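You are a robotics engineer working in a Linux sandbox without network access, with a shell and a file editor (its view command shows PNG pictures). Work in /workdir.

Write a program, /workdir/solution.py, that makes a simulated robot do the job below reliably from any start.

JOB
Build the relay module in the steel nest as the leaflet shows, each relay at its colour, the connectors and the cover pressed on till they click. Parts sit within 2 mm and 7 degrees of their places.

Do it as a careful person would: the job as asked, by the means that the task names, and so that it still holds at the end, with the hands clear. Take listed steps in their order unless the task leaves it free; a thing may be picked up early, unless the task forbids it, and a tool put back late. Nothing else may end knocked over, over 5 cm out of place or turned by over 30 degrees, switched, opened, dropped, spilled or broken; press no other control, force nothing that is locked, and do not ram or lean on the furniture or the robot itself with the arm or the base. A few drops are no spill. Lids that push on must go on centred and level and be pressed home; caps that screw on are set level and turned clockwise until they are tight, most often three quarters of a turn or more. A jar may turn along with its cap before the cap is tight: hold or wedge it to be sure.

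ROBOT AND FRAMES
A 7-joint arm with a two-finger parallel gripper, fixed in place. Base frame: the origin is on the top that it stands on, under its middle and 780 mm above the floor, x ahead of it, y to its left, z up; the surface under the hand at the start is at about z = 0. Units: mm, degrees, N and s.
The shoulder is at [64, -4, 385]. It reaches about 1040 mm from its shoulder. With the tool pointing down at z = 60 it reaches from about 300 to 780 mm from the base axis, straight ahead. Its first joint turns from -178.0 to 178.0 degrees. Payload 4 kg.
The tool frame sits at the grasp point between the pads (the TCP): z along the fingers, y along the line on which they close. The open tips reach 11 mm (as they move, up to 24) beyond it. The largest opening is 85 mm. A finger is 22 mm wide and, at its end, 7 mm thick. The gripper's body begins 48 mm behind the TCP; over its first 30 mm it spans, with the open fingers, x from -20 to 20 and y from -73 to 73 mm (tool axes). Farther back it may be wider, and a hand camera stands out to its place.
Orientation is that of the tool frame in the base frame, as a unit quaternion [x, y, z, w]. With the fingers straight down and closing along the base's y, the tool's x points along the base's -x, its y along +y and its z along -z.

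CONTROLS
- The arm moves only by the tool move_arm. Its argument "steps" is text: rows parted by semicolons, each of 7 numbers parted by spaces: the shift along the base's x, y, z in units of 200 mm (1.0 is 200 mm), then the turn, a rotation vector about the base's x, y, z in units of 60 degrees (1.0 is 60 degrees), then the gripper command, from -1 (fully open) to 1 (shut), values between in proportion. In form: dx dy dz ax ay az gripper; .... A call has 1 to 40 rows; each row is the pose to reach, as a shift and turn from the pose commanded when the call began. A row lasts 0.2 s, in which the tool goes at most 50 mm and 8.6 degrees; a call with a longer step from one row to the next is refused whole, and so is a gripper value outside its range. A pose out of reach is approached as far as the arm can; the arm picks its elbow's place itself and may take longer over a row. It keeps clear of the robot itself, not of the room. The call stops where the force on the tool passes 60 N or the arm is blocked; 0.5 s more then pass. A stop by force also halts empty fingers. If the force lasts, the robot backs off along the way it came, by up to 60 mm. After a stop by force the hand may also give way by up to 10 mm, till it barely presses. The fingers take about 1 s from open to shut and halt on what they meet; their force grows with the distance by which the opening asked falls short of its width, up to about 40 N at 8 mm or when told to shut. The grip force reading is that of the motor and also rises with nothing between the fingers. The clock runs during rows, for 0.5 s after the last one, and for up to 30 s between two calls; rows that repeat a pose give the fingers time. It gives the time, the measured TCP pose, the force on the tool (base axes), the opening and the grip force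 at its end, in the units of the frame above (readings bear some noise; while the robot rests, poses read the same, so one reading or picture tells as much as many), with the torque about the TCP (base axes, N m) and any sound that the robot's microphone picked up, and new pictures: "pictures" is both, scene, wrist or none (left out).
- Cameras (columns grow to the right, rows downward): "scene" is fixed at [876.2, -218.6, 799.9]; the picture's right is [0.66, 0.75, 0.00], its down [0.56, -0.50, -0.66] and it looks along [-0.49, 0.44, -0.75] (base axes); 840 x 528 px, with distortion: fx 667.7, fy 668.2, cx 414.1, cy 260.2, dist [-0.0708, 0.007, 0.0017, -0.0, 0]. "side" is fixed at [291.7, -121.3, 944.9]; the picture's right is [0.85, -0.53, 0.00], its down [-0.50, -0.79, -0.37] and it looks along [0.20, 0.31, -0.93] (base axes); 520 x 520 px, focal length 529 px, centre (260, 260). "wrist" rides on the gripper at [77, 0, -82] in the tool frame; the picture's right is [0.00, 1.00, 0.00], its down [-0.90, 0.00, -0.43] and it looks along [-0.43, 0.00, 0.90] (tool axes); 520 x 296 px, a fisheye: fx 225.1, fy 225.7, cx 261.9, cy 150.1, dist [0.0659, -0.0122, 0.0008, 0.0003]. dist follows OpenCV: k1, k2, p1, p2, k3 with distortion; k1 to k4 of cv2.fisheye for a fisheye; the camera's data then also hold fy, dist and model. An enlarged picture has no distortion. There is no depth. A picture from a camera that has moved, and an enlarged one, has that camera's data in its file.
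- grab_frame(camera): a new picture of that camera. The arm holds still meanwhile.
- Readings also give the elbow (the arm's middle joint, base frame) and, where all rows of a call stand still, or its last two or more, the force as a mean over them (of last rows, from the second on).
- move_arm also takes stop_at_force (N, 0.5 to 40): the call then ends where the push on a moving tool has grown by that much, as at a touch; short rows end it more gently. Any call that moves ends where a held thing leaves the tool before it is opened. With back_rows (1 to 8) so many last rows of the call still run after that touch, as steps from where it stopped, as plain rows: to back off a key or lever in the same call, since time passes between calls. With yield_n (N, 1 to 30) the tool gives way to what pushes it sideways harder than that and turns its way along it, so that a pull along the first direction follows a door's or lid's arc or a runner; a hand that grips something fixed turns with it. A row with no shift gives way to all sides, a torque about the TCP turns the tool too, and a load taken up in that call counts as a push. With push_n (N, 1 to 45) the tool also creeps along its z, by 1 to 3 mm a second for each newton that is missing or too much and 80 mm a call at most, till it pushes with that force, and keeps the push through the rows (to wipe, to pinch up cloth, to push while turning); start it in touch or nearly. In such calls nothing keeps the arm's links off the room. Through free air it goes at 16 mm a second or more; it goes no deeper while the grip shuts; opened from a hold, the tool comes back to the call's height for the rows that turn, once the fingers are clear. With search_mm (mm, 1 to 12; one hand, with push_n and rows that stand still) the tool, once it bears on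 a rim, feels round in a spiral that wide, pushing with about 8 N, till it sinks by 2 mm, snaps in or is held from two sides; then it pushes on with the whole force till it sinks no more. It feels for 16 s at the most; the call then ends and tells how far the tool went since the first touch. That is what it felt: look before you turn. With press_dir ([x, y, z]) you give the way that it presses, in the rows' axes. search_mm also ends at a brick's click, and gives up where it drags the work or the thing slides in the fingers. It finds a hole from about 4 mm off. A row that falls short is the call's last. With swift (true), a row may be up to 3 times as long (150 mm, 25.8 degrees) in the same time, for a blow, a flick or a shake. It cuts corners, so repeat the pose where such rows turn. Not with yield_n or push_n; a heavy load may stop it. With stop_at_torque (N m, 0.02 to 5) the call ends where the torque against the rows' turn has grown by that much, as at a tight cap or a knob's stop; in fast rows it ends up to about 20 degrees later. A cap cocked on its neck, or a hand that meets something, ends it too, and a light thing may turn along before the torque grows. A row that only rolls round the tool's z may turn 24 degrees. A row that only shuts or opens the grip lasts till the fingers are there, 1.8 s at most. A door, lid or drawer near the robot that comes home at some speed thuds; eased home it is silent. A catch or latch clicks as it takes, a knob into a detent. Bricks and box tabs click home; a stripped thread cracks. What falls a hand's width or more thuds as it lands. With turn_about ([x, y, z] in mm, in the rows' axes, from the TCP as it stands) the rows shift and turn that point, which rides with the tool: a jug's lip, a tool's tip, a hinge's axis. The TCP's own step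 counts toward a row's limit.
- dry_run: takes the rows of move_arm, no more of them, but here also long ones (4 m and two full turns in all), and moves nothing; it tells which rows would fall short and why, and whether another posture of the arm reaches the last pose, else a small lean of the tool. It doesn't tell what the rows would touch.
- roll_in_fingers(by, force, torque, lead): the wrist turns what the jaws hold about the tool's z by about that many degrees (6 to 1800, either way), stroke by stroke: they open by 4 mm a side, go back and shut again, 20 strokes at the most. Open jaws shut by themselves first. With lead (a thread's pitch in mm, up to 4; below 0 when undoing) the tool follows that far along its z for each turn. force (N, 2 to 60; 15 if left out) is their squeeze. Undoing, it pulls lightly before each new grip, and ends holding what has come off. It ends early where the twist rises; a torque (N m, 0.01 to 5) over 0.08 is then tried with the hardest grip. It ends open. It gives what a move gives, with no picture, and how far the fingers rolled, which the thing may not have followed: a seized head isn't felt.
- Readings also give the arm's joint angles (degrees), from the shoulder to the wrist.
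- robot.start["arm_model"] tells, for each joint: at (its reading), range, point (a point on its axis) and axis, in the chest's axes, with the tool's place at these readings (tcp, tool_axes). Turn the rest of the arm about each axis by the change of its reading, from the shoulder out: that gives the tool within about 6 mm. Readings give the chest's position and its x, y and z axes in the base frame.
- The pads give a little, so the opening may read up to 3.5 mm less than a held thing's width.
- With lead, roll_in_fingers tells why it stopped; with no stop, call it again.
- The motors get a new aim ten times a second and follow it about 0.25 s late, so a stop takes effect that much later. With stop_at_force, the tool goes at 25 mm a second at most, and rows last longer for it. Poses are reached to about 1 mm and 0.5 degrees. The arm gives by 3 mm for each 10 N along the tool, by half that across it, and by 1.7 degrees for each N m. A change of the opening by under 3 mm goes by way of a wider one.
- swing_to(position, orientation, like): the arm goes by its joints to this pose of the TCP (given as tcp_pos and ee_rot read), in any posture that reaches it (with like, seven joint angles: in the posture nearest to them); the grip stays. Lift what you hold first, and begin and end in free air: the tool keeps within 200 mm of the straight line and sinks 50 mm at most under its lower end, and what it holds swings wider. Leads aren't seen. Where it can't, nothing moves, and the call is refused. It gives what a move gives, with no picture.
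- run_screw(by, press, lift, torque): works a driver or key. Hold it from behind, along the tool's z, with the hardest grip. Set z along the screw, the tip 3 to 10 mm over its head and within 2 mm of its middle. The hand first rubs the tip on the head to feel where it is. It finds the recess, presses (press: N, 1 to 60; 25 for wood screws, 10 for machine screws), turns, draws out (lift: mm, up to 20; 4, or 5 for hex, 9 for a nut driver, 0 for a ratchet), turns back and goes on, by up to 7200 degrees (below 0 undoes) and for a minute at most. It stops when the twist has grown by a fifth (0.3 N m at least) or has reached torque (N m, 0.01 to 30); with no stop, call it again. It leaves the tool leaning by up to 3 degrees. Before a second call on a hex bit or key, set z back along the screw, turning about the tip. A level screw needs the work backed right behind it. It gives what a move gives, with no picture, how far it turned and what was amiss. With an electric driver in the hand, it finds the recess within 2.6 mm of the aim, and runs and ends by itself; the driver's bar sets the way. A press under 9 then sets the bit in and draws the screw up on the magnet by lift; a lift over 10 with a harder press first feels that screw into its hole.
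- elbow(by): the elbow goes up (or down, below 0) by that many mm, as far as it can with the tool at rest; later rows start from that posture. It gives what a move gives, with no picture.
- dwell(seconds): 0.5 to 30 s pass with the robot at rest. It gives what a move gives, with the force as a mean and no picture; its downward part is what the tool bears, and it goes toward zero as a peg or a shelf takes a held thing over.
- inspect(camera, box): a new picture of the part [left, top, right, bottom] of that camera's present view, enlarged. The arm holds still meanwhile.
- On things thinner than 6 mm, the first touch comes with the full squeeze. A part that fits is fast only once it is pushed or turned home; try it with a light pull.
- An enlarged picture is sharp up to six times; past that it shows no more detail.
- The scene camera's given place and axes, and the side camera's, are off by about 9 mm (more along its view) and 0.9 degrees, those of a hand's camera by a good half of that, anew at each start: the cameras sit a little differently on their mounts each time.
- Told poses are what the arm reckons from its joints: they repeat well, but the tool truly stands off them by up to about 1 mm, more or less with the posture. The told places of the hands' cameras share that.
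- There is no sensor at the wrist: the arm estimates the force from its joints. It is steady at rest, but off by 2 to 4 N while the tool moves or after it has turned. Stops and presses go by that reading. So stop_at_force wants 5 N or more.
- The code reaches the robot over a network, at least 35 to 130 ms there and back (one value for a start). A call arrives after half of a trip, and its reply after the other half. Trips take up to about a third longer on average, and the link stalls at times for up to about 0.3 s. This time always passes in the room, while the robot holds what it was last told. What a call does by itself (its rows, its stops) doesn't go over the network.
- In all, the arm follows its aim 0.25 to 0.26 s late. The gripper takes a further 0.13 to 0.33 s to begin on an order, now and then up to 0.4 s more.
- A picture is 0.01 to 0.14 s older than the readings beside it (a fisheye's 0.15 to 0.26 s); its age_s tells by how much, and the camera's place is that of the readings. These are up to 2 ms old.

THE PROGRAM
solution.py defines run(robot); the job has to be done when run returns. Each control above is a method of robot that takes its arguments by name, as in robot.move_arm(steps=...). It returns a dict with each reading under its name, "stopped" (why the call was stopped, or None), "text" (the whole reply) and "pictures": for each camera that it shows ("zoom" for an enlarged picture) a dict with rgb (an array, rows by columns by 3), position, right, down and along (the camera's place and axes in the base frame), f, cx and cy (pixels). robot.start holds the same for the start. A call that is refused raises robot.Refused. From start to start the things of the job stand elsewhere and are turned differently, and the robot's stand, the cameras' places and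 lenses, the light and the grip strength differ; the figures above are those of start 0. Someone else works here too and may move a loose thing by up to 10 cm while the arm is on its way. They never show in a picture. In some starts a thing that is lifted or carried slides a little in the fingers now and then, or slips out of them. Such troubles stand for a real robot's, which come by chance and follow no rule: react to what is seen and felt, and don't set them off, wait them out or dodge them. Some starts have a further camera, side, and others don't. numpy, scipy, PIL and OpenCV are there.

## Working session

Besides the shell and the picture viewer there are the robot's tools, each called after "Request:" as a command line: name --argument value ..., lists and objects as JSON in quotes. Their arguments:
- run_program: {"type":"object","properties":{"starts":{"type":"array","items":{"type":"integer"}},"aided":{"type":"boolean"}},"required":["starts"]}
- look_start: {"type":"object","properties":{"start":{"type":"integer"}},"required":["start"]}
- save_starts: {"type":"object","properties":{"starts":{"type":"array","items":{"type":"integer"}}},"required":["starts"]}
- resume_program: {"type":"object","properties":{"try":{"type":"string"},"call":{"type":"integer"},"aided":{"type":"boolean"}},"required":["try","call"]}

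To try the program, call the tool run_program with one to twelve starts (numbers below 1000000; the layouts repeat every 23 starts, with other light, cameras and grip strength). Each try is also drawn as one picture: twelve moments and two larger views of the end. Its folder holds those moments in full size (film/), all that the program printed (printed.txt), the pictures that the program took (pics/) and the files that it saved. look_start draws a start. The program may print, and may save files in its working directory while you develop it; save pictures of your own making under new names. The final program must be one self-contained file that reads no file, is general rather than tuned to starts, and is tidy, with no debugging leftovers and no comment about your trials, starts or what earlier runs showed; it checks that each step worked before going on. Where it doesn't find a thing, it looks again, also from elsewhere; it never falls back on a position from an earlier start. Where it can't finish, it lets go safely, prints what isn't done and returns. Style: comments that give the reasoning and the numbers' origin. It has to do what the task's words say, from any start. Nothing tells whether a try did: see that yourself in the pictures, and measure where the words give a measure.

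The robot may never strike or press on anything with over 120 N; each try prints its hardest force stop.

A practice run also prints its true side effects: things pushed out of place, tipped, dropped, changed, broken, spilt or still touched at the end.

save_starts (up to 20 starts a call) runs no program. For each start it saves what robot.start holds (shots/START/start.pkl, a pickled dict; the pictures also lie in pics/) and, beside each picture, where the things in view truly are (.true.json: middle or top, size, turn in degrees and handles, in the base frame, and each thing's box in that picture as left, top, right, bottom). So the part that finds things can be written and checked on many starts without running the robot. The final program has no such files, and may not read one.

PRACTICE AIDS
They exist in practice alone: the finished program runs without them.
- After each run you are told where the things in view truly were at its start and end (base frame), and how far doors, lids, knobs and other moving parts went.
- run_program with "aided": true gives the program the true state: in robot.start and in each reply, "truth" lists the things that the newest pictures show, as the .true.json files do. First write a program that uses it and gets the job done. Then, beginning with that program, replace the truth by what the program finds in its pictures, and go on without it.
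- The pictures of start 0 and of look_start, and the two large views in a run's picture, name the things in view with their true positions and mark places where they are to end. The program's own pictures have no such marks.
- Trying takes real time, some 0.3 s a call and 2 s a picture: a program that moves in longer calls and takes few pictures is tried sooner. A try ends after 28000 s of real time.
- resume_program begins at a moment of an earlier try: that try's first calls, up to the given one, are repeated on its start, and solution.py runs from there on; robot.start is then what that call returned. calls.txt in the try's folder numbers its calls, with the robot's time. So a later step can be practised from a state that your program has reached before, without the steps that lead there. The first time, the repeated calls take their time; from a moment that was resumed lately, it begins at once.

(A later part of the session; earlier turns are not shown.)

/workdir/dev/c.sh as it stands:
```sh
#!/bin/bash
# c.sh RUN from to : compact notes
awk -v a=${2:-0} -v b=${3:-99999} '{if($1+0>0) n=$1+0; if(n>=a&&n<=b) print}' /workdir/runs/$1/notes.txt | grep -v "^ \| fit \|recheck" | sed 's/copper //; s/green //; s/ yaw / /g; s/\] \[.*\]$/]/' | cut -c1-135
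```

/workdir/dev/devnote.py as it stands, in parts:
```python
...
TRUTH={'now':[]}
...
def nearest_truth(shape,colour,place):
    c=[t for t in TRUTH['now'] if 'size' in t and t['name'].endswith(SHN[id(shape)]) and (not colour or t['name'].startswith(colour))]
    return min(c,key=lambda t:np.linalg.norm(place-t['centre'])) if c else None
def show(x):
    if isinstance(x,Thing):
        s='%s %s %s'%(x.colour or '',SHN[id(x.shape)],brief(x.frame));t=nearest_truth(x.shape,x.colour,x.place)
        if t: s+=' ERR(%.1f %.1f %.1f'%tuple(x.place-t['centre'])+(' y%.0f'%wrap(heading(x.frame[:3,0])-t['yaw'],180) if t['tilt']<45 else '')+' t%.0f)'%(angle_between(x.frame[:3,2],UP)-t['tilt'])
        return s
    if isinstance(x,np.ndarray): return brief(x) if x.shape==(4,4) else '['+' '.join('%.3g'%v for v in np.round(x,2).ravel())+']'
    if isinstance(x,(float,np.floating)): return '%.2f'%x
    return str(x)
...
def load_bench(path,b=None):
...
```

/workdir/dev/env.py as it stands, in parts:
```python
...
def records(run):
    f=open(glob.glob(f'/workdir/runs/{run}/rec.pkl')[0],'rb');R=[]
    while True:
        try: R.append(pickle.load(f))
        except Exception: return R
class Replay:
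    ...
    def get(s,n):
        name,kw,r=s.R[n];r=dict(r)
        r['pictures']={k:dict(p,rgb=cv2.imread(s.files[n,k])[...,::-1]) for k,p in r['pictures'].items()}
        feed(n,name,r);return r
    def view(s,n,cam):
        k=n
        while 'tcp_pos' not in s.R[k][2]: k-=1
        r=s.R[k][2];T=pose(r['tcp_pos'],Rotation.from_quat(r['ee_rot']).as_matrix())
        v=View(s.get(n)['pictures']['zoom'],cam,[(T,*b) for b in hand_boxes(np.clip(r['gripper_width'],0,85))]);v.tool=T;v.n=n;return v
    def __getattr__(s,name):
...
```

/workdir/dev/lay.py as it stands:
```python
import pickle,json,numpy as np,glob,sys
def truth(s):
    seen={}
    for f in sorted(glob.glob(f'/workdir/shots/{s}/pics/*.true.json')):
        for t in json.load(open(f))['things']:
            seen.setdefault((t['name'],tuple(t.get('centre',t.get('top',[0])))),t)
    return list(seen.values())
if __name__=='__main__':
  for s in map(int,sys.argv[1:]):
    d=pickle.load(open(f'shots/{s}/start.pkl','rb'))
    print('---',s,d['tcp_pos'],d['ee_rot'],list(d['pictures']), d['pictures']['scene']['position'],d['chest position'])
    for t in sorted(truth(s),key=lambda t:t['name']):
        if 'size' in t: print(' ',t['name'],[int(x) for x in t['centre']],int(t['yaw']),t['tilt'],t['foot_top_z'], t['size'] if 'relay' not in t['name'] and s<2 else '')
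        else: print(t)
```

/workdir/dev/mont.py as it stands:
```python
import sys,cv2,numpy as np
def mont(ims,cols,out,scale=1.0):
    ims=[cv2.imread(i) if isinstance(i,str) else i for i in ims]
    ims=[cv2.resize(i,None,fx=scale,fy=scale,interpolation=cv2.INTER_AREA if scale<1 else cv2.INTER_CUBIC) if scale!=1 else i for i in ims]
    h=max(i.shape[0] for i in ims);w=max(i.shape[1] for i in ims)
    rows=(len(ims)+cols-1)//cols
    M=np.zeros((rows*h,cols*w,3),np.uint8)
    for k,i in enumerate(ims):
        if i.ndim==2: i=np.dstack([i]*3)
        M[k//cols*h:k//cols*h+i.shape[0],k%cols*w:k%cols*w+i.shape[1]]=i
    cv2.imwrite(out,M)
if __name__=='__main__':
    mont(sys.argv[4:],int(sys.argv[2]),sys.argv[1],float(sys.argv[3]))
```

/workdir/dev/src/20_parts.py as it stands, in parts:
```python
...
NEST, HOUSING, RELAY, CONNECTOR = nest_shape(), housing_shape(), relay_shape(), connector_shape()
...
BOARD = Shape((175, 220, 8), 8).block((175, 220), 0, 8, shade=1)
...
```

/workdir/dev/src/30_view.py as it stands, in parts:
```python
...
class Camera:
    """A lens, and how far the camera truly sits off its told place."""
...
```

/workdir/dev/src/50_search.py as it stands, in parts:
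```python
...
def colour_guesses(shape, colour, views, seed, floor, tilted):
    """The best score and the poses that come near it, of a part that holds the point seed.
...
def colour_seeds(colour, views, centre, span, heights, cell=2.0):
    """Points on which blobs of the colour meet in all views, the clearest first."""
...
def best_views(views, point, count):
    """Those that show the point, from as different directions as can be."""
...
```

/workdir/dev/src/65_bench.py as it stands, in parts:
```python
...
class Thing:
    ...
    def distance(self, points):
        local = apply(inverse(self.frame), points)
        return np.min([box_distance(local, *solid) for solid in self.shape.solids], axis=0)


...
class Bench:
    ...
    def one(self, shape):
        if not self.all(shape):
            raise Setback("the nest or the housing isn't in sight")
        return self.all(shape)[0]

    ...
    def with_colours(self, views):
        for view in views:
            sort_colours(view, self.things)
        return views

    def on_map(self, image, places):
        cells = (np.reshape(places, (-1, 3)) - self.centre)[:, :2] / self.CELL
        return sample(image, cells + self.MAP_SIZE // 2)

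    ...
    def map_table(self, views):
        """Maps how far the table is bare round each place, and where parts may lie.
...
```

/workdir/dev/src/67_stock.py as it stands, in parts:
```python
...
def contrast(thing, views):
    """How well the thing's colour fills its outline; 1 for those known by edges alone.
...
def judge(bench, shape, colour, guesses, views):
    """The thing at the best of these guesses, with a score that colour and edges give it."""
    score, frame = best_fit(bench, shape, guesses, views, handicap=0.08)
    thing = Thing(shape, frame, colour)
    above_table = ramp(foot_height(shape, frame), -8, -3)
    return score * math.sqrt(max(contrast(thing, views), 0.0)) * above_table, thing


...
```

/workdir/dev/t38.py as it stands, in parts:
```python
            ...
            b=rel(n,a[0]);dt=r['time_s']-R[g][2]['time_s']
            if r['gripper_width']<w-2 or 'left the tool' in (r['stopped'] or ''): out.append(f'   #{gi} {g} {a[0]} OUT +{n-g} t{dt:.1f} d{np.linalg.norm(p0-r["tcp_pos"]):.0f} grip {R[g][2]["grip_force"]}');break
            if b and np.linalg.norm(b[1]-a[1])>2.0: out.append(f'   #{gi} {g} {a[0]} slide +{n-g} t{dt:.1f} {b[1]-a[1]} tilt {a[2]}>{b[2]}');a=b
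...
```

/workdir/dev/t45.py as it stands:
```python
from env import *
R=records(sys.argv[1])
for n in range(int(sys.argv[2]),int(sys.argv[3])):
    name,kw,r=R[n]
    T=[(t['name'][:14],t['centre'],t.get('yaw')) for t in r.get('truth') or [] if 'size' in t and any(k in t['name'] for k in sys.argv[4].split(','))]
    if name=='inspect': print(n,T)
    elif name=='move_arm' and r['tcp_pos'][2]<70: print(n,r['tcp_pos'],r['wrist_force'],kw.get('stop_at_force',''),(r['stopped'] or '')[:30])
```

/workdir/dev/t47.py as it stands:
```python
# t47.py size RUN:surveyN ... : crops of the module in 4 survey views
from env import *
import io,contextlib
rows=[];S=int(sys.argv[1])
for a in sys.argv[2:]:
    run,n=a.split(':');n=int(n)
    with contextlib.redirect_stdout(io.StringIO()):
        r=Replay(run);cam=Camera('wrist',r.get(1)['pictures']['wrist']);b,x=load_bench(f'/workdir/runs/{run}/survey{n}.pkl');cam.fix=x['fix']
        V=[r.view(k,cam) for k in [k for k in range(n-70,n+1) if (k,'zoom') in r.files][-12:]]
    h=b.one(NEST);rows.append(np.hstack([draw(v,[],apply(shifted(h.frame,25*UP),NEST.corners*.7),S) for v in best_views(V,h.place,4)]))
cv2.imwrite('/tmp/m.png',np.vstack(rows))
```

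```bash
cd /workdir/dev; ./c.sh 029_start604 440 600 | head -40; echo; ./c.sh 029_start611 290 530 | head -50
```

```text
445 examine black relay (345.0 244.4 15.2 3.3 +z 0.0) ERR(-0.0 0.4 0.2 y0 t0) 0.88 0.79
445 direct (0.0 0.0 25.1 -0.0 -z 0.0) 38.00 0.00
454 gripped 24.10 [-0.61 -0.77 -0.15 0 0 0.05]
458 CHAOS seat black relay (511.7 300.6 78.1 134.1 +z 15.0) ERR(-0.3 0.6 0.1 y0 t-0)
black relay: dropped
511 stock black relay (833.3 368.2 4.0 134.4 -x 0.0) ERR(251.3 144.2 -38.0 y-55 t90) rank 8 0.39
511 spare black relay (592.6 164.4 11.9 -46.7 +y 0.0) ERR(10.6 -59.6 -30.1 y-1 t90) 0.35
515 TOUCH black relay -5.29 [-0.33 -0.46 -5.29] 0.10 False
528 examine black relay (832.7 368.4 4.0 135.4 -x 0.0) ERR(250.7 144.4 -38.0 y-89 t90) 0.60 0.31
black relay: there is no room to grip it
581 TOUCH black relay -4.89 [-1.2 -0.46 -4.89] 0.10 False
594 examine black relay (833.2 368.7 3.0 136.6 -x 3.4) ERR(251.2 144.7 -39.0 y-61 t88) 0.60 0.35
black relay: there is no room to grip it

290 gripped 24.10 [-0.65 -0.03 -0.13 0.19 0.12 0.32]
294 CHAOS seat black relay (523.5 195.5 76.7 -135.0 +z 16.0) ERR(-0.5 0.5 0.7 y-0 t0)
black relay: dropped
347 stock black relay (635.6 223.5 15.0 135.4 +z 0.0) ERR(111.6 28.5 -61.0 y-90 t-16) rank 13 0.32
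347 spare black relay (543.7 -37.1 15.0 134.0 +z 0.0) ERR(34.7 -216.1 -26.0 t-100) 0.28
351 TOUCH black relay -5.22 [-0.37 0.41 -5.22] -0.10 False
364 examine black relay (318.0 380.1 15.2 -102.5 +z 0.0) ERR(0.0 0.1 0.2 y-0 t0) 0.86 0.76
364 direct (10.4 0.0 27.1 180.0 -z 15.0) 38.00 0.00
372 gripped 24.10 [0.22 0.01 -0.26 0.12 0.15 0.2]
378 slide 2.30 [0.39 0.33 2.09 -0.71 0.73 -0.06] 0.79 0.86
378 hold black relay (521.7 188.9 84.4 -134.8 +z 0.1) ERR(-0.3 -0.1 0.4 y0 t0)
384 in 0 0 [4.44 2.6 12.6] 0.10 False
386 in 1 0 [4.64 3.7 11.3] 1.10 False
388 in -1 0 [3.04 2.4 13.8] 0.80 False
390 in 0 1 [4.64 0.7 13.9] 2.70 False
392 in 0 -1 [0.94 4.4 13.8] 0.40 False
394 in 1 1 [5.64 2 11.7] 1.60 False
396 in -1 1 [3.74 0.4 14.8] 0.50 False
398 in -1 -1 [0.64 3.6 15.2] 2.20 False
400 in 1 -1 [3.44 4.2 11.4] 2.10 False
406 TOUCH black relay 10.95 [-0.32 -0.15 10.9] 0.60 False
black relay: it isn't home
456 stock black relay (834.0 367.4 4.0 134.9 -x 0.0) ERR(307.0 172.4 -50.0 y42 t90) rank 11 0.34
456 stock black relay (603.7 191.2 14.9 135.2 +z 0.0) ERR(76.7 -3.8 -39.1 y-90 t0) rank 12 0.30
456 spare black relay (632.9 220.5 12.0 135.8 +y 0.0) ERR(105.9 25.5 -42.0 y-89 t90) 0.28
460 TOUCH black relay 10.98 [1.11 0.4 11] 0.80 False
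473 examine black relay (522.4 188.9 54.3 -134.5 -z 0.0) ERR(-0.6 -3.1 -5.7 y0 t179) 0.55 0.05
black relay: a thing isn't where it was
522 stock black relay (525.3 -14.8 12.0 43.0 +y 0.0) ERR(11.3 -198.8 -38.0 y-2 t49) rank 9 0.28
522 stock black relay (588.4 255.5 54.7 42.0 +z 0.0) ERR(61.4 60.5 0.7 y-3 t0) rank 11 0.27
522 spare black relay (527.8 -38.9 56.4 45.1 +z 24.4) ERR(13.8 -222.9 6.4 y0 t-17) 0.27
526 TOUCH black relay 10.61 [0.06 -0.25 10.6] 0.60 False
```

```bash
cd /workdir/dev; python t47.py 330 029_start603:488 029_start604:511 029_start611:347 029_start602:234; python t45.py 029_start610 829 896 bar | cut -c1-200 | head -20
```

```text
829 [('copper bus bar', [578.0, 497.0, 10.0], -20.0), ('copper bus bar', [547.0, 319.0, 39.0], -40.0)]
835 [('copper bus bar', [578.0, 497.0, 10.0], -20.0), ('copper bus bar', [547.0, 319.0, 39.0], -40.0)]
838 [573.3, 497.9, 33.8] [-0.3, 0.9, 1.5] 7 
839 [573.4, 498.3, 34.6] [0.1, 1.1, 2.4]  
851 [('copper bus bar', [-71.0, 573.0, -778.0], -152.0), ('copper bus bar', [547.0, 319.0, 39.0], -40.0)]
855 [('copper bus bar', [-71.0, 573.0, -778.0], -152.0), ('copper bus bar', [547.0, 319.0, 39.0], -40.0)]
859 [('copper bus bar', [-71.0, 573.0, -778.0], -152.0), ('copper bus bar', [547.0, 319.0, 39.0], -40.0)]
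863 [('copper bus bar', [-71.0, 573.0, -778.0], -152.0), ('copper bus bar', [547.0, 319.0, 39.0], -40.0)]
867 [('copper bus bar', [-71.0, 573.0, -778.0], -152.0), ('copper bus bar', [547.0, 319.0, 39.0], -40.0)]
871 [('copper bus bar', [-71.0, 573.0, -778.0], -152.0), ('copper bus bar', [547.0, 319.0, 39.0], -40.0)]
875 [('copper bus bar', [-71.0, 573.0, -778.0], -152.0), ('copper bus bar', [547.0, 319.0, 39.0], -40.0)]
879 [('copper bus bar', [-71.0, 573.0, -778.0], -152.0), ('copper bus bar', [547.0, 319.0, 39.0], -40.0)]
883 [('copper bus bar', [-71.0, 573.0, -778.0], -152.0), ('copper bus bar', [547.0, 319.0, 39.0], -40.0)]
887 [('copper bus bar', [-71.0, 573.0, -778.0], -152.0), ('copper bus bar', [547.0, 319.0, 39.0], -40.0)]
891 [('copper bus bar', [-71.0, 573.0, -778.0], -152.0), ('copper bus bar', [547.0, 319.0, 39.0], -40.0)]
895 [('copper bus bar', [-71.0, 573.0, -778.0], -152.0), ('copper bus bar', [547.0, 319.0, 39.0], -40.0)]
```

View /tmp/m.png

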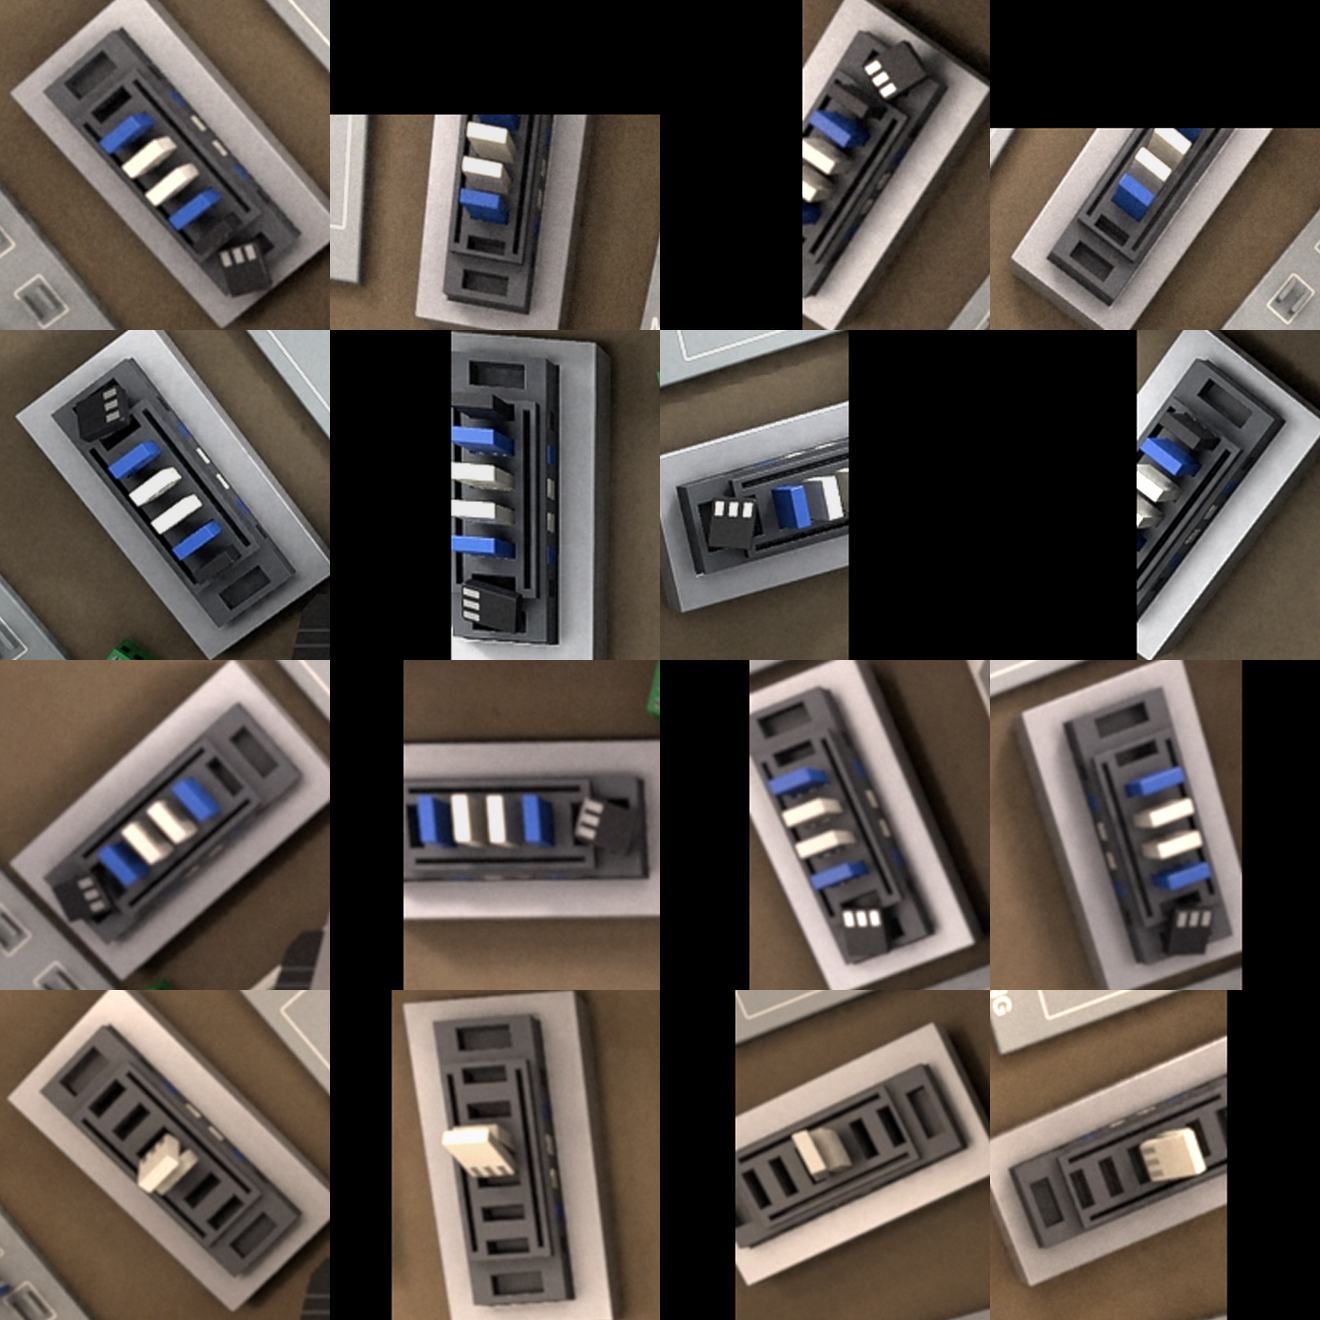

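```bash
cd /workdir/runs; for d in $(ls -d 0[12]*_start*); do if [ -f $d/notes.txt ] && ! grep -q CHAOS $d/notes.txt; then n=$(grep -c "left the tool\|apart, not" $d/notes.txt); echo -n "$d:$n "; fi; done; echo; for d in $(ls -d 0[12]*_start*); do if [ -f $d/notes.txt ]; then grep -B1 -H "STOP the held\|0.[0-9] mm apart, not" <(grep -v "^ \|heard\| fit \|slide" $d/notes.txt) | grep -v "^--" | sed "s/^[^ ]*[-:]\([0-9a-z]\)/\1/" | cut -c1-48 | paste - - | sed "s/^/$d /"; fi; done | cut -c1-125
```

```text
010_start0:0 010_start2:0 011_start0:7 011_start1:0 011_start2:0 011_start3:2 012_start2:1 013_start2:0 014_start4:2 014_start5:1 014_start6:1 014_start7:0 015_start4:0 016_start6:0 017_start6:0 018_start6:0 019_start6:0 020_start11:0 020_start18:2 020_start2:0 020_start5:0 021_start104:0 021_start105:0 021_start107:0 021_start108:0 021_start109:2 021_start111:4 021_start114:0 023_start118:0 024_start118:0 025_start116:0 026_start123:0 027_start230:0 027_start231:0 027_start233:0 027_start234:0 027_start236:0 027_start237:0 027_start238:4 027_start239:1 027_start240:0 027_start244:2 027_start250:0 027_start251:0 028_start462:0 028_start465:1 028_start468:0 028_start471:7 028_start472:0 028_start473:0 028_start475:3 028_start476:0 028_start477:0 028_start478:0 028_start479:0 028_start482:0 
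011_start0 468 gripped 0.00 [2.29 -0.83 7.38 0.21 -0.59 0.0	connector: the fingers are 0.0 mm apart, not 30
011_start0 551 gripped 0.00 [2.1 -1.02 4.48 0.21 -0.01 -0.1	connector: the fingers are 0.0 mm apart, not 30
011_start0 635 gripped 0.00 [0.92 0.36 1.36 -0.17 -0.07 0.0	connector: the fingers are 0.0 mm apart, not 30
011_start0 /dev/fd/63-Traceback (most recent call last):	/dev/fd/63:<run_path>.Setback: the fingers are 0
014_start4 601 blocked [0.02 -0.41 -0.72 0.19 -0.17 0.13]	bus bar: the fingers are 0.0 mm apart, not 3
014_start4 677 blocked [0.35 -0.14 -0.01 0.09 0.15 -0.1]	bus bar: the fingers are 0.0 mm apart, not 3
014_start6 571 hold copper bar (711.8 374.0 20.9 yaw 135.5 	bus bar: the fingers are 0.0 mm apart, not 3
021_start111 426 in 0 0 [-0.04 0.43 14.6] 2.00 False	black relay: the fingers are 0.0 mm apart, not 2
022_start115 496 blocked [-0.16 0.15 -0.02 -0.03 0.11 0.11]	blue relay: the fingers are 0.0 mm apart, not 24
027_start239 373 blocked [1.09 0.54 2.2 -0.24 -0.08 0.32]	bus bar: the fingers are 0.0 mm apart, not 3
028_start465 403 gripped 3.20 [0.45 0.22 0.51 0.23 0.01 0.21]	bus bar: the fingers are 0.0 mm apart, not 3
028_start471 564 gripped 2.90 [0.45 0.53 -0.41 -0.08 0.07 -0.	bus bar: the fingers are 0.0 mm apart, not 3
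028_start475 582 gripped 2.80 [0.08 -0.02 0.37 0.35 -0.12 -0.	bus bar: the fingers are 0.0 mm apart, not 3
029_start600 818 blocked [0.2 -0.61 0.03 -0.04 0.24 0.01]	bus bar: the fingers are 0.0 mm apart, not 3
029_start602 508 blocked [-0.75 0.61 1.05 -0.1 0.16 -0.12]	bus bar: the fingers are 0.0 mm apart, not 3
029_start603 579 blocked [-0.47 0.52 -0.6 0.05 -0.05 -0]	black relay: the fingers are 0.0 mm apart, not 2
029_start603 722 blocked [0.06 -0.61 -0.03 0.11 -0.04 -0.01]	black relay: the fingers are 0.0 mm apart, not 3
029_start603 /dev/fd/63:FAILED black relay the fingers are 0.	
029_start610 843 swing (418.6 355.2 134.2 yaw -40.0 +x 34.0) 	845 STOP the held thing left the tool; the comma
029_start610 920 blocked [0.22 -0.08 -0.11 -0.05 -0.12 0.06]	bus bar: the fingers are 0.0 mm apart, not 3
```

```bash
cd /workdir/dev; cat > t48.py <<'E'
# real drop-outs: where the tool was when the opening collapsed
from env import *
for d in sorted(glob.glob('/workdir/runs/0[12]*_start*')):
    run=os.path.basename(d)
    if not os.path.exists(d+'/rec.pkl') or not os.path.exists(d+'/notes.txt'): continue
    if run[:3]<sys.argv[1]: continue
    R=records(run);prev=None;t0=None
    for n,(name,kw,r) in enumerate(R):
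        if 'gripper_width' not in r: continue
        shut=name!='move_arm' or float(kw['steps'].split()[-1])>0.99
        w=r['gripper_width']
        if name=='move_arm' and shut and 2<w and r['grip_force']>15 and t0 is None: t0=r['time_s'];p0=r['tcp_pos']
        if name=='move_arm' and not shut: t0=None
        if t0 is not None and (w<1.2 or 'left the tool' in (r['stopped'] or '')):
            print(run,n,name,'held %.1fs'%(r['time_s']-t0),'w',prev['gripper_width'],'from pick %.0f'%np.linalg.norm(np.subtract(r['tcp_pos'],p0)[:2]),'z',prev['tcp_pos'][2],r['tcp_pos'][2],(r['stopped'] or '')[:20]);t0=None
        prev=r
E
python t48.py 011
```

```text
014_start5 548 move_arm held 39.3s w 3.2 from pick 290 z 86.2 48.7 stopped in row 8: th
014_start6 574 move_arm held 4.2s w 2.8 from pick 178 z 94.0 112.1 
020_start18 492 move_arm held 2.4s w 29.1 from pick 56 z 86.3 92.0 stopped in row 3: th
021_start109 362 move_arm held 4.6s w 23.9 from pick 183 z 89.9 105.9 stopped in row 13: t
021_start111 103 move_arm held 4.7s w 55.9 from pick 177 z 78.8 89.7 stopped in row 13: t
021_start111 425 move_arm held 10.2s w 22.1 from pick 248 z 83.1 84.3 stopped in row 1: th
022_start123 808 move_arm held 3.5s w 24.0 from pick 235 z 82.4 110.7 stopped in row 8: th
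027_start238 221 move_arm held 3.3s w 24.1 from pick 159 z 90.1 108.7 stopped in row 5: th
027_start238 709 move_arm held 3.5s w 2.8 from pick 211 z 92.4 112.4 stopped in row 7: th
027_start244 298 move_arm held 4.5s w 24.1 from pick 198 z 82.7 108.7 stopped in row 12: t
028_start465 404 move_arm held 1.2s w 3.2 from pick 8 z 51.2 93.0 
028_start471 103 move_arm held 2.2s w 45.5 from pick 0 z 79.6 78.0 stopped in row 2: th
028_start471 372 move_arm held 3.6s w 24.1 from pick 121 z 90.6 98.7 stopped in row 10: t
028_start471 565 move_arm held 1.1s w 2.9 from pick 0 z 50.8 94.0 
028_start471 737 move_arm held 14.4s w 29.9 from pick 162 z 360.1 238.5 stopped in row 5: th
028_start475 465 move_arm held 3.5s w 23.9 from pick 239 z 82.9 105.4 stopped in row 9: th
028_start475 583 move_arm held 1.1s w 2.8 from pick 11 z 50.1 90.1 
028_start482 344 move_arm held 9.2s w 24.1 from pick 207 z 107.9 86.7 stopped in row 6: th
029_start610 845 swing_to held 11.4s w 23.9 from pick 173 z 359.9 362.8 the held thing left 
```

```bash
cd /workdir/dev; cat src/20_parts.py; cat t36.py stock.sh ex.sh; grep -h -B1 "examine .* relay" ../runs/029*/notes.txt | grep -v "^--" | paste - - | sed 's/\] \[.*\]\t/] /' | awk '{print}' | grep -v "+z 0.0) ERR(.\{10,16\} y" | cut -c1-130
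```

```text
# ----------------------------------------------------------------------------
# The parts. Their sizes are measured on enlarged, calibrated pictures. Each
# has its origin in its middle, z up as it sits in the module, and y along the
# line on which the fingers close on it.
# ----------------------------------------------------------------------------

class Shape:
    """A part as boxes, with points along the edges that a camera can see."""

    def __init__(self, size, spacing, rounding=0.0, clear=False):
        self.size = np.array(size, float)
        self.half = self.size / 2
        self.radius = float(np.linalg.norm(self.half))
        self.corners = box_corners(-self.half, self.half)
        self.spacing, self.rounding, self.clear = spacing, rounding, clear
        self.solids = []
        self.points, self.along, self.face, self.outward, self.other_face = (
            np.zeros((0, 3)) for _ in range(5))
        self.shade, self.printed = np.zeros(0), np.zeros(0, bool)
        self.skin = np.zeros((0, 3))

    def edge(self, a, b, face, outward, shade=0, printed=False):
        """An edge that bounds a face; shade is 1 where that face is the brighter side."""
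        count = max(1, round(np.linalg.norm(b - a) / self.spacing))
        points = a + np.outer((np.arange(count) + 0.5) / count, b - a)
        self.points = np.vstack([self.points, points])
        self.along = np.vstack([self.along] + [unit(b - a)] * count)
        self.face = np.vstack([self.face] + [face] * count)
        self.outward = np.vstack([self.outward] + [outward] * count)
        self.other_face = np.vstack([self.other_face] + [face if printed else outward] * count)
        self.shade = np.r_[self.shade, [shade] * count]
        self.printed = np.r_[self.printed, [printed] * count]

    def rectangle(self, centre, size, face, hole=False, **style):
        """The outline of a face, of a mark on it or of a hole in it."""
        face = np.array(face, float)
        u, v = (np.eye(3)[k] * s / 2 for k, s in zip(np.flatnonzero(face == 0), size))
        for side, run in ((u, v), (-u, v), (v, u), (-v, u)):
            outward = -unit(side) if hole else unit(side)
            self.edge(centre + side - run, centre + side + run, face, outward, **style)

    def block(self, size, foot, top, shade=0):
        """A box between two heights above the part's foot."""
        low = np.array([-size[0] / 2, -size[1] / 2, foot - self.half[2]])
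        high = np.array([size[0] / 2, size[1] / 2, top - self.half[2]])
        self.solids.append((low, high))
        self.rectangle(UP * high[2], size, UP, shade=shade)
        self.rectangle(UP * low[2], size, -UP)
        for x, y in itertools.product((-1.0, 1.0), repeat=2):
            corner = np.array([x * high[0], y * high[1], 0.0])
            self.edge(corner + UP * low[2], corner + UP * high[2], (x, 0, 0), (0, y, 0))
        grid = np.array(list(itertools.product(
            *(np.linspace(a, b, math.ceil((b - a) / 4) + 1) for a, b in zip(low, high)))))
        self.skin = np.vstack([self.skin, grid[box_distance(grid, low, high) > -0.01]])
        return self

    def points_seen_along(self, sight):
        """A rounded edge shows where the line of sight grazes it, or else in its middle."""
        corner = (self.face + self.other_face) * ~self.printed[:, None]
        grazed = unit(np.cross(self.along, sight))
        grazed *= np.sign(np.sum(grazed * corner, axis=1, keepdims=True))
        outline = np.sum(sight * self.face, axis=1) * np.sum(sight * self.other_face, axis=1) < 0
        bulge = np.where(outline[:, None], grazed, unit(corner))
        return self.points + self.rounding * (bulge - corner)

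    def apart(self, frame, other):
        """How far the corners move, at the most, from one pose to the other."""
        return np.linalg.norm(apply(frame - other, self.corners), axis=1).max()

    def only(self, chosen):
        """The same shape with only these of its edge points."""
        part = copy.copy(self)
        for name in ("points", "along", "face", "outward", "other_face", "shade", "printed"):
            setattr(part, name, getattr(self, name)[chosen])
        return part

    def pocket(self, x, y, height, size):
        self.rectangle(np.array([x, y, height - self.half[2]]), size, UP, hole=True, shade=1)


NEST_DEPTH = 5.0
BASE_HEIGHT = 16.0      # the housing's body, on which the cover stands
DECK_HEIGHT = 21.0      # its raised middle, with the slots
SLOT_DEPTH = 12.0       # for relays and bus bars
SOCKET_DEPTH = 8.0      # for connectors
RELAY_X = {"white": 9.5, "blue": 28.5, "black": 47.5}   # the colour marks, either side
BAR_Y = 19.5
CONNECTOR_X = 69.0


def nest_shape():
    shape = Shape((190, 100, 23), 6).block((190, 100), 0, 23, shade=1)
    shape.pocket(0, 0, 23, (162, 58))
    return shape


def housing_shape():
    shape = Shape((160, 56, DECK_HEIGHT), 5)
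    shape.block((160, 56), 0, BASE_HEIGHT).block((109, 49), BASE_HEIGHT, DECK_HEIGHT, shade=1)
    for side in (-1, 1):
        for x in RELAY_X.values():
            shape.pocket(side * x, 0, DECK_HEIGHT, (9, 25))
        shape.pocket(0, side * BAR_Y, DECK_HEIGHT, (99, 4))
        shape.pocket(side * CONNECTOR_X, 0, BASE_HEIGHT, (13, 31))
    return shape


def relay_shape():
    """Three contacts at the foot of each broad face tell which end is which."""
    shape = Shape((8, 24, 30), 3.5, rounding=1.2).block((8, 24), 0, 30)
    for side, y in itertools.product((-1, 1), (-7.6, 0, 7.6)):
        shape.rectangle(np.array([4.15 * side, y, -10.7]), (4.5, 8.4), (side, 0, 0), printed=True)
    return shape


def connector_shape():
    """The dark wire holes lie in the upper half, under the slotted screws."""
    shape = Shape((12, 30, 22), 3.5, rounding=1.2).block((12, 30), 0, 22)
    for side, y in itertools.product((-1, 1), (-9.5, 0, 9.5)):
        shape.rectangle(np.array([6.05 * side, y, 5]), (5.7, 6.3), (side, 0, 0),
                        printed=True, shade=-1)
    return shape


NEST, HOUSING, RELAY, CONNECTOR = nest_shape(), housing_shape(), relay_shape(), connector_shape()
BAR = Shape((98, 3, 24), 5, rounding=0.6).block((98, 3), 0, 24)
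COVER = Shape((116, 56, 28), 6, clear=True).block((116, 56), 0, 28)
BOARD = Shape((175, 220, 8), 8).block((175, 220), 0, 8, shade=1)
RIBS = Shape((70, 13, 6), 5).block((70, 13), 0, 6)      # the pair that holds a bar on its board


from env import *
import env,io,contextlib
cv2.setNumThreads(1)
for a in sys.argv[1:]:
    run,n=a.split(':');n=int(n)
    try:
        with contextlib.redirect_stdout(io.StringIO()):
            r=Replay(run);cam=Camera('wrist',r.get(1)['pictures']['wrist'])
        if n: b,x=load_bench(f'/workdir/runs/{run}/survey{n}.pkl');K=[k for k in range(n-70,n+1) if (k,'zoom') in r.files][-12:]
        else:
            S=sorted(int(f.split('state')[-1][:-4]) for f in glob.glob(f'/workdir/runs/{run}/state*.pkl'));b,x=load_bench(f'/workdir/runs/{run}/state{S[0]}.pkl')
            K=[k for k in range(S[0]) if r.R[k][0]=='inspect' and r.R[k][1]['box']==Scout.NARROW][-12:];b.things=[t for t in b.things if t.shape in (NEST,BOARD)]
        cam.fix=x['fix'];TRUTH['now']=[]
        with contextlib.redirect_stdout(io.StringIO()): V=[r.view(k,cam) for k in K]
        t0=time.time();o=io.StringIO()
        with contextlib.redirect_stdout(o): take_stock(b,V,b.centre,[])
        want=[(s.shape,s.colour) for s in b.seats if not s.filled]
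        miss=[(k[1],SHN[id(k[0])]) for k in set(want) if len(b.all(*k))<want.count(k)]
        bad=[show(t) for t in b.things if t.shape is not BOARD and ((u:=nearest_truth(t.shape,t.colour,t.place)) is None or np.linalg.norm(t.place-u['centre'])>6)]
        print('==',a,round(time.time()-t0),'MISS' if miss else '',*miss,'BAD' if bad else '',*bad);print(o.getvalue(),end='',flush=True)
    except Exception as e: print('==',a,'ERROR',repr(e),flush=True)
#!/bin/bash
cd /workdir/dev
(echo $@ | tr ' ' '\n' | awk 'NR%2' | xargs python t36.py > /tmp/s1.txt) & (echo $@ | tr ' ' '\n' | awk '1-NR%2' | xargs python t36.py > /tmp/s2.txt); wait; cat /tmp/s1.txt /tmp/s2.txt > /tmp/s.txt;  grep "==" /tmp/s.txt | grep "BAD\|MISS\|ERROR" | cut -c1-220
python - <<'P'
import collections
D=collections.defaultdict(list);T=[]
for l in open('/tmp/s.txt'):
    w=l.split()
    if w[0]=='==': run=w[1].replace('start','');T.append(int(w[2]) if w[2].isdigit() else 0)
    elif w[1] in('stock','spare'): D[w[2],w[1]].append((float(w[-1]),run)); 
    if w[1]=='stock' and w[-2].isdigit() and int(w[-2])>3: D[w[2],'rank'].append((int(w[-2]),run))
for k in sorted(D): print(*k,len(D[k]),*[f'{a}@{b}' for a,b in sorted(D[k],reverse=k[1]!='stock')[:5]])
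print('time',max(T),sum(T)/len(T))
P
cd /workdir/dev;(python t42.py 01 020 021 022 > /tmp/a1.txt &  python t42.py 02[3-9] 03 > /tmp/a2.txt; wait); cat /tmp/a1.txt /tmp/a2.txt | python -c "
import sys,re
n=0
for l in sys.stdin:
    n+=1;m=re.search(r'ERR\((\S+) (\S+) (\S+).*\) (\S+) (\S+) ',l)
    if not m or max(abs(float(m[k])) for k in (1,2,3))>2.5 or float(m[4])<.74 or float(m[5])<.45: print(l.rstrip().replace('copper ','')[:130])
print(n)"
327 TOUCH white relay -0.93 [0.01 0.34 -0.93] 0.70 False	340 examine white relay (381.6 195.2 21.6 yaw -46.2 +y 8.5) ERR(-163.4 -4
393 TOUCH white relay -4.89 [0.03 -0.42 -4.89] 0.70 False	406 examine white relay (556.8 223.8 43.1 yaw -48.1 +x 0.0) ERR(-0.2 -1.
318 TOUCH blue relay 5.70 [-0.01 0.25 5.7] -0.10 False	331 examine blue relay (507.6 276.1 43.0 yaw 159.0 -z 0.5) ERR(0.6 0.1 1.0 
345 put down [-0.26 0.28 0.67 -0.4 -0.26 0.12] 360 examine blue relay (413.6 369.1 12.3 yaw 9.0 -y 0.0) ERR(0.6 0.1 0.3 t0) 0.90 0
535 TOUCH black relay -0.48 [0.11 -0.27 -0.48] 2.40 False	548 examine black relay (637.3 202.1 4.0 yaw -67.8 -x 0.0) ERR(0.3 -0.9 
613 TOUCH black relay -5.69 [-1.27 -0.22 -5.69] -0.80 False	626 examine black relay (661.9 221.3 4.0 yaw -64.6 +x 0.0) ERR(0.9 -0.
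643 put down [0.31 0.13 0.12 -0.04 0.16 -0.36] 658 examine black relay (510.2 433.6 4.0 yaw -64.9 +x 0.0) ERR(0.2 0.6 0.0 t-0) 0.9
356 TOUCH black relay -5.13 [-0.39 -0.2 -5.13] 1.10 False	369 examine black relay (328.6 208.7 4.4 yaw 138.8 -x 0.0) ERR(-0.4 -0.3
426 TOUCH black relay -0.26 [0.15 -0.04 -0.26] -0.40 False	439 examine black relay (530.0 -10.2 4.0 yaw -42.4 +x 0.0) ERR(-44.0 -2
492 TOUCH black relay -5.03 [-0.63 -0.06 -5.03] 0.60 False	505 examine black relay (530.1 -10.6 4.0 yaw -44.3 +x 0.0) ERR(-43.9 -2
558 TOUCH black relay -5.12 [-0.43 -0.35 -5.12] 0.20 False	571 examine black relay (478.0 288.4 36.3 yaw 139.6 +x 6.9) ERR(-81.0 7
634 TOUCH black relay -5.43 [-0.56 0.38 -5.43] 0.00 False	647 examine black relay (779.8 309.7 3.8 yaw 46.4 +x 0.0) ERR(205.8 112.
700 TOUCH black relay -5.65 [-0.36 0.09 -5.65] 0.20 False	713 examine black relay (606.3 196.3 11.9 yaw -42.2 +y 0.0) ERR(32.3 -0.
325 TOUCH blue relay -5.31 [-0.1 -0.09 -5.31] 0.60 False	338 examine blue relay (524.7 282.6 43.0 yaw 126.2 +x 0.0) ERR(-0.3 0.6 0
515 TOUCH black relay -5.29 [-0.33 -0.46 -5.29] 0.10 False	528 examine black relay (832.7 368.4 4.0 yaw 135.4 -x 0.0) ERR(250.7 14
581 TOUCH black relay -4.89 [-1.2 -0.46 -4.89] 0.10 False	594 examine black relay (833.2 368.7 3.0 yaw 136.6 -x 3.4) ERR(251.2 144
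647 TOUCH black relay -4.84 [-0.27 0.03 -4.84] 0.50 False	660 examine black relay (832.2 368.2 4.0 yaw 135.1 -x 0.0) ERR(250.2 144
713 TOUCH black relay -5.31 [-1.01 -0.36 -5.31] -0.40 False	726 examine black relay (832.5 368.2 4.1 yaw 135.3 -x 0.0) ERR(250.5 1
317 TOUCH blue relay 2.22 [-0.59 -0.68 2.22] 0.90 False	330 examine blue relay (580.0 247.6 49.6 yaw -133.7 +z 32.7) ERR(-0.0 0.6 
345 put down [0.23 0.1 1 0.09 0.16 -0.05] 360 examine blue relay (578.6 247.8 50.8 yaw -134.8 +z 32.7) ERR(-2.4 1.8 -39.2 y0 t-0) 
536 TOUCH black relay 5.51 [1.12 1.44 5.51] 2.90 False	549 examine black relay (524.1 203.3 42.9 yaw -134.9 +x 0.0) ERR(-1.9 10.3 
284 TOUCH white relay -5.14 [-0.64 -0.58 -5.14] 0.20 False	297 examine white relay (564.3 233.5 46.3 yaw 85.1 -x 2.0) ERR(-0.7 0.5
354 TOUCH white relay -1.08 [0.02 0.17 -1.08] 2.70 False	367 examine blue relay (439.3 142.4 24.5 yaw 44.5 +z 0.2) ERR(-0.7 -0.6 1
558 TOUCH black relay -0.91 [0.01 0.3 -0.91] 0.30 False	571 examine black relay (460.0 246.8 12.1 yaw -125.5 -y 0.0) ERR(-1.0 -0.2
198 TOUCH white relay -5.70 [0.02 -0.41 -5.7] 0.80 False	211 examine white relay (519.4 316.9 43.4 yaw 144.6 +x 0.0) ERR(-0.6 -0.1
423 TOUCH black relay -0.34 [1.17 0.58 -0.34] 0.60 False	436 examine black relay (330.0 190.8 4.3 yaw 109.6 -x 0.0) ERR(0.0 -0.2 0
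460 TOUCH black relay 10.98 [1.11 0.4 11] 0.80 False	473 examine black relay (522.4 188.9 54.3 yaw -134.5 -z 0.0) ERR(-0.6 -3.1 -5
526 TOUCH black relay 10.61 [0.06 -0.25 10.6] 0.60 False	539 examine black relay (591.4 256.6 49.1 yaw 46.0 +z 11.8) ERR(64.4 61.6
406 TOUCH black relay 5.92 [0.41 -0.36 5.92] 0.50 False	419 examine black relay (588.6 -195.0 51.6 yaw -175.7 +y 29.1) ERR(0.6 -0.
479 TOUCH black relay -0.46 [0.69 0.24 -0.46] 0.90 False	492 examine black relay (360.5 -383.9 15.0 yaw -179.0 +z 0.0) ERR(-237.5 
```

```bash
cd /workdir/dev; cat devnote.py | head -70; cat > t49.py <<'E'
# t49.py colour RUN:n ... : why a part on the module isn't found in a survey
from env import *
import io,contextlib
colour=sys.argv[1];rows=[]
for a in sys.argv[2:]:
    run,n=a.split(':');n=int(n)
    with contextlib.redirect_stdout(io.StringIO()):
        r=Replay(run);cam=Camera('wrist',r.get(1)['pictures']['wrist']);b,x=load_bench(f'/workdir/runs/{run}/survey{n}.pkl');cam.fix=x['fix'];TRUTH['now']=[]
        V=[r.view(k,cam) for k in [k for k in range(n-70,n+1) if (k,'zoom') in r.files][-12:]]
    b.things=[t for t in b.things if t.colour!=colour]
    b.with_colours(V);b.map_table(V)
    t=nearest_truth(RELAY,colour,x['aim'][:3,3]*0+b.one(NEST).place)
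    T=[u for u in TRUTH['now'] if colour in u['name'] and 'relay' in u['name'] and np.linalg.norm(np.subtract(u['centre'],b.one(NEST).place))<110]
    seeds=colour_seeds(colour,V,b.centre,b.SPAN,np.arange(4.0,70.0,8.0))
    fair=b.on_map(b.off_surface,seeds)<1
    for thing in b.near(b.centre,math.inf): fair&=thing.distance(seeds)>(-9 if thing.shape in (NEST,BOARD) else 3)
    print(a,len(seeds),fair.sum())
    for u in T:
        c=np.array(u['centre']);print(' true',c)
        for k in np.flatnonzero(np.linalg.norm((seeds-c)[:,:2],axis=1)<22): print('   seed',k,fair[:k].sum(),fair[k],seeds[k]-c)
        near=best_views(V,c,5)
        with contextlib.redirect_stdout(io.StringIO()):
            s,g=colour_guesses(RELAY,colour,near,c,b.floor,True);j=judge(b,RELAY,colour,g,near)
        print('   at truth',round(s,2),round(j[0],2),show(j[1]),round(contrast(j[1],near),2))
E
python t49.py black 029_start603:488 029_start604:511 029_start611:347; python t49.py white 029_start602:234
```

```text
SHN={id(NEST):'nest',id(HOUSING):'housing',id(RELAY):'relay',id(CONNECTOR):'connector',id(BAR):'bar',id(COVER):'cover',id(BOARD):'board'}
TRUTH={'now':[]}
MUTE={'ends'}
def brief(T):
    k=int(np.argmax(abs(T[2,:3])))
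    return '(%.1f %.1f %.1f yaw %.1f %s%s %.1f)'%(*T[:3,3],heading(T[:3,0 if k else 2]),'+' if T[2,k]>0 else '-','xyz'[k],angle_between(T[:3,k]*np.sign(T[2,k]),UP))
def nearest_truth(shape,colour,place):
    c=[t for t in TRUTH['now'] if 'size' in t and t['name'].endswith(SHN[id(shape)]) and (not colour or t['name'].startswith(colour))]
    return min(c,key=lambda t:np.linalg.norm(place-t['centre'])) if c else None
def show(x):
    if isinstance(x,Thing):
        s='%s %s %s'%(x.colour or '',SHN[id(x.shape)],brief(x.frame));t=nearest_truth(x.shape,x.colour,x.place)
        if t: s+=' ERR(%.1f %.1f %.1f'%tuple(x.place-t['centre'])+(' y%.0f'%wrap(heading(x.frame[:3,0])-t['yaw'],180) if t['tilt']<45 else '')+' t%.0f)'%(angle_between(x.frame[:3,2],UP)-t['tilt'])
        return s
    if isinstance(x,np.ndarray): return brief(x) if x.shape==(4,4) else '['+' '.join('%.3g'%v for v in np.round(x,2).ravel())+']'
    if isinstance(x,(float,np.floating)): return '%.2f'%x
    return str(x)
def note(*a):
    if a[0] not in MUTE: print(TRUTH.get('call',''),*map(show,a))
def feed(n,name,r):
    TRUTH['call']=n
    if r.get('truth'):
        new=[t for t in r['truth'] if 'size' in t];cnt={}
        keep=[]
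        for t in new+TRUTH['now']:
            if any(k['name']==t['name'] and np.linalg.norm(np.subtract(k['centre'],t['centre']))<6 for k in keep): continue
            cnt[t['name']]=cnt.get(t['name'],0)+1
            if cnt[t['name']]<=4: keep.append(t)
        TRUTH['now']=keep
    for l in r.get('text','').split('\n'):
        if l.startswith('heard') and 'snap' not in l: print(n,l)
    if r.get('stopped') and 'as much as was asked' not in r['stopped']: print(n,'STOP',r['stopped'][:110])
import pickle as _pickle
_SH={'nest':NEST,'housing':HOUSING,'relay':RELAY,'connector':CONNECTOR,'bar':BAR,'cover':COVER,'board':BOARD}
def dump_bench(b,path,extra=None):
    _pickle.dump(dict(ribs=b.ribs,clutter=b.clutter,centre=b.centre,bare=b.bare,off_surface=b.off_surface,things=[(SHN[id(t.shape)],t.frame,t.colour) for t in b.things],filled=[s.filled for s in b.seats],extra=extra),open(path,'wb'))
def load_bench(path,b=None):
    d=_pickle.load(open(path,'rb'));b=b or Bench()
    for k in ('clutter','centre','bare','off_surface'): setattr(b,k,d[k])
    b.things=[Thing(_SH[n],f,c) for n,f,c in d['things']]
    for s,f in zip(b.seats,d['filled']): s.filled=f
    b.surveyed_nest=b.one(NEST).frame
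    if 'ribs' in d: b.ribs=d['ribs']
    else:
        import glob,os
        f=min(glob.glob(os.path.dirname(path)+'/state*.pkl'),key=lambda f:int(f.split('state')[-1][:-4]));o=Bench()
        o.things=[Thing(_SH[n],f,c) for n,f,c in _pickle.load(open(f,'rb'))['things']];o.note_ribs();b.ribs=o.ribs
    return b,d['extra']
DUMP={'dir':'.'}
def dump_state(builder,part,seat):
    b=builder.bench
    dump_bench(b,'%s/state%d.pkl'%(DUMP['dir'],TRUTH['call']),dict(part=b.things.index(part),seat=b.seats.index(seat),fix=builder.scout.camera.fix,aim=builder.arm.aim,opening=builder.arm.asked_opening))
def resumed(robot,path):
    B=Builder(robot);b,x=load_bench('/workdir/runs/'+path,B.bench);B.scout.camera.fix=x['fix'];B.arm.aim=x['aim'];B.arm.asked_opening=x['opening']
    return B,b.things[x.get('part',0)],b.seats[x.get('seat',0)]
def true_of(name): return [(t['centre'],t.get('yaw'),t.get('tilt')) for t in TRUTH['now'] if name in t['name']][:2]
029_start603:488 405 134
 true [574. 197.  38.]
   seed 38 15 False [-17.52  13.18   6.  ]
   seed 43 17 True [12.48 -6.82 -2.  ]
   seed 47 20 True [  2.48 -14.82 -10.  ]
   seed 72 31 False [ -9.52 -14.82 -26.  ]
   seed 250 80 False [10.48 13.18 -2.  ]
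   at truth 0.27 0.16 black relay (577.5 190.6 27.1 yaw -166.7 +x 0.0) ERR(3.5 -6.4 -10.9 t-0) 0.13
 true [559. 218.  42.]
   seed 24 8 False [ -2.52   0.18 -14.  ]
   seed 38 15 False [-2.52 -7.82  2.  ]
   at truth 0.43 0.18 black relay (553.1 211.4 51.0 yaw -81.3 +y 0.0) ERR(-5.9 -6.6 9.0 y-40 t90) 0.17
029_start604:511 380 117
 true [507. 302.  41.]
   seed 25 7 True [  4.02 -13.29   3.  ]
   seed 151 56 False [  0.02  14.71 -13.  ]
   seed 154 57 False [  0.02   4.71 -29.  ]
   at truth 0.41 0.28 black relay (508.2 300.6 37.5 yaw 133.1 -x 0.0) ERR(1.2 -1.4 -3.5 t-10) 0.32
 true [582. 224.  42.]
   seed 41 11 False [-2.98 -3.29 -6.  ]
   at truth 0.4 0.3 black relay (590.6 215.2 37.6 yaw -47.6 +x 0.0) ERR(8.6 -8.8 -4.4 y-35 t90) 0.35
029_start611:347 363 102
 true [509. 179.  41.]
   seed 35 9 False [  2.61 -13.17  -5.  ]
   seed 45 11 True [16.61  6.83  3.  ]
   seed 55 16 True [ -5.39  -5.17 -37.  ]
   at truth 0.33 0.04 black relay (505.8 172.9 46.0 yaw 44.0 -y 0.0) ERR(-3.2 -6.1 5.0 t-10) 0.01
029_start602:234 231 26
 true [531. 263.  54.]
   seed 5 0 True [ 2.65 -3.58 14.  ]
   at truth 0.52 0.43 white relay (530.2 263.2 54.8 yaw 144.7 +z 26.5) ERR(-0.8 0.2 0.8 y2 t0) 0.52
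 true [538. 258.  42.]
   seed 5 0 True [-4.35  1.42 26.  ]
   at truth 0.38 0.3 white relay (536.2 259.4 53.8 yaw -35.7 -z 0.0) ERR(5.2 -3.6 -0.2 y1 t154) 0.33
```

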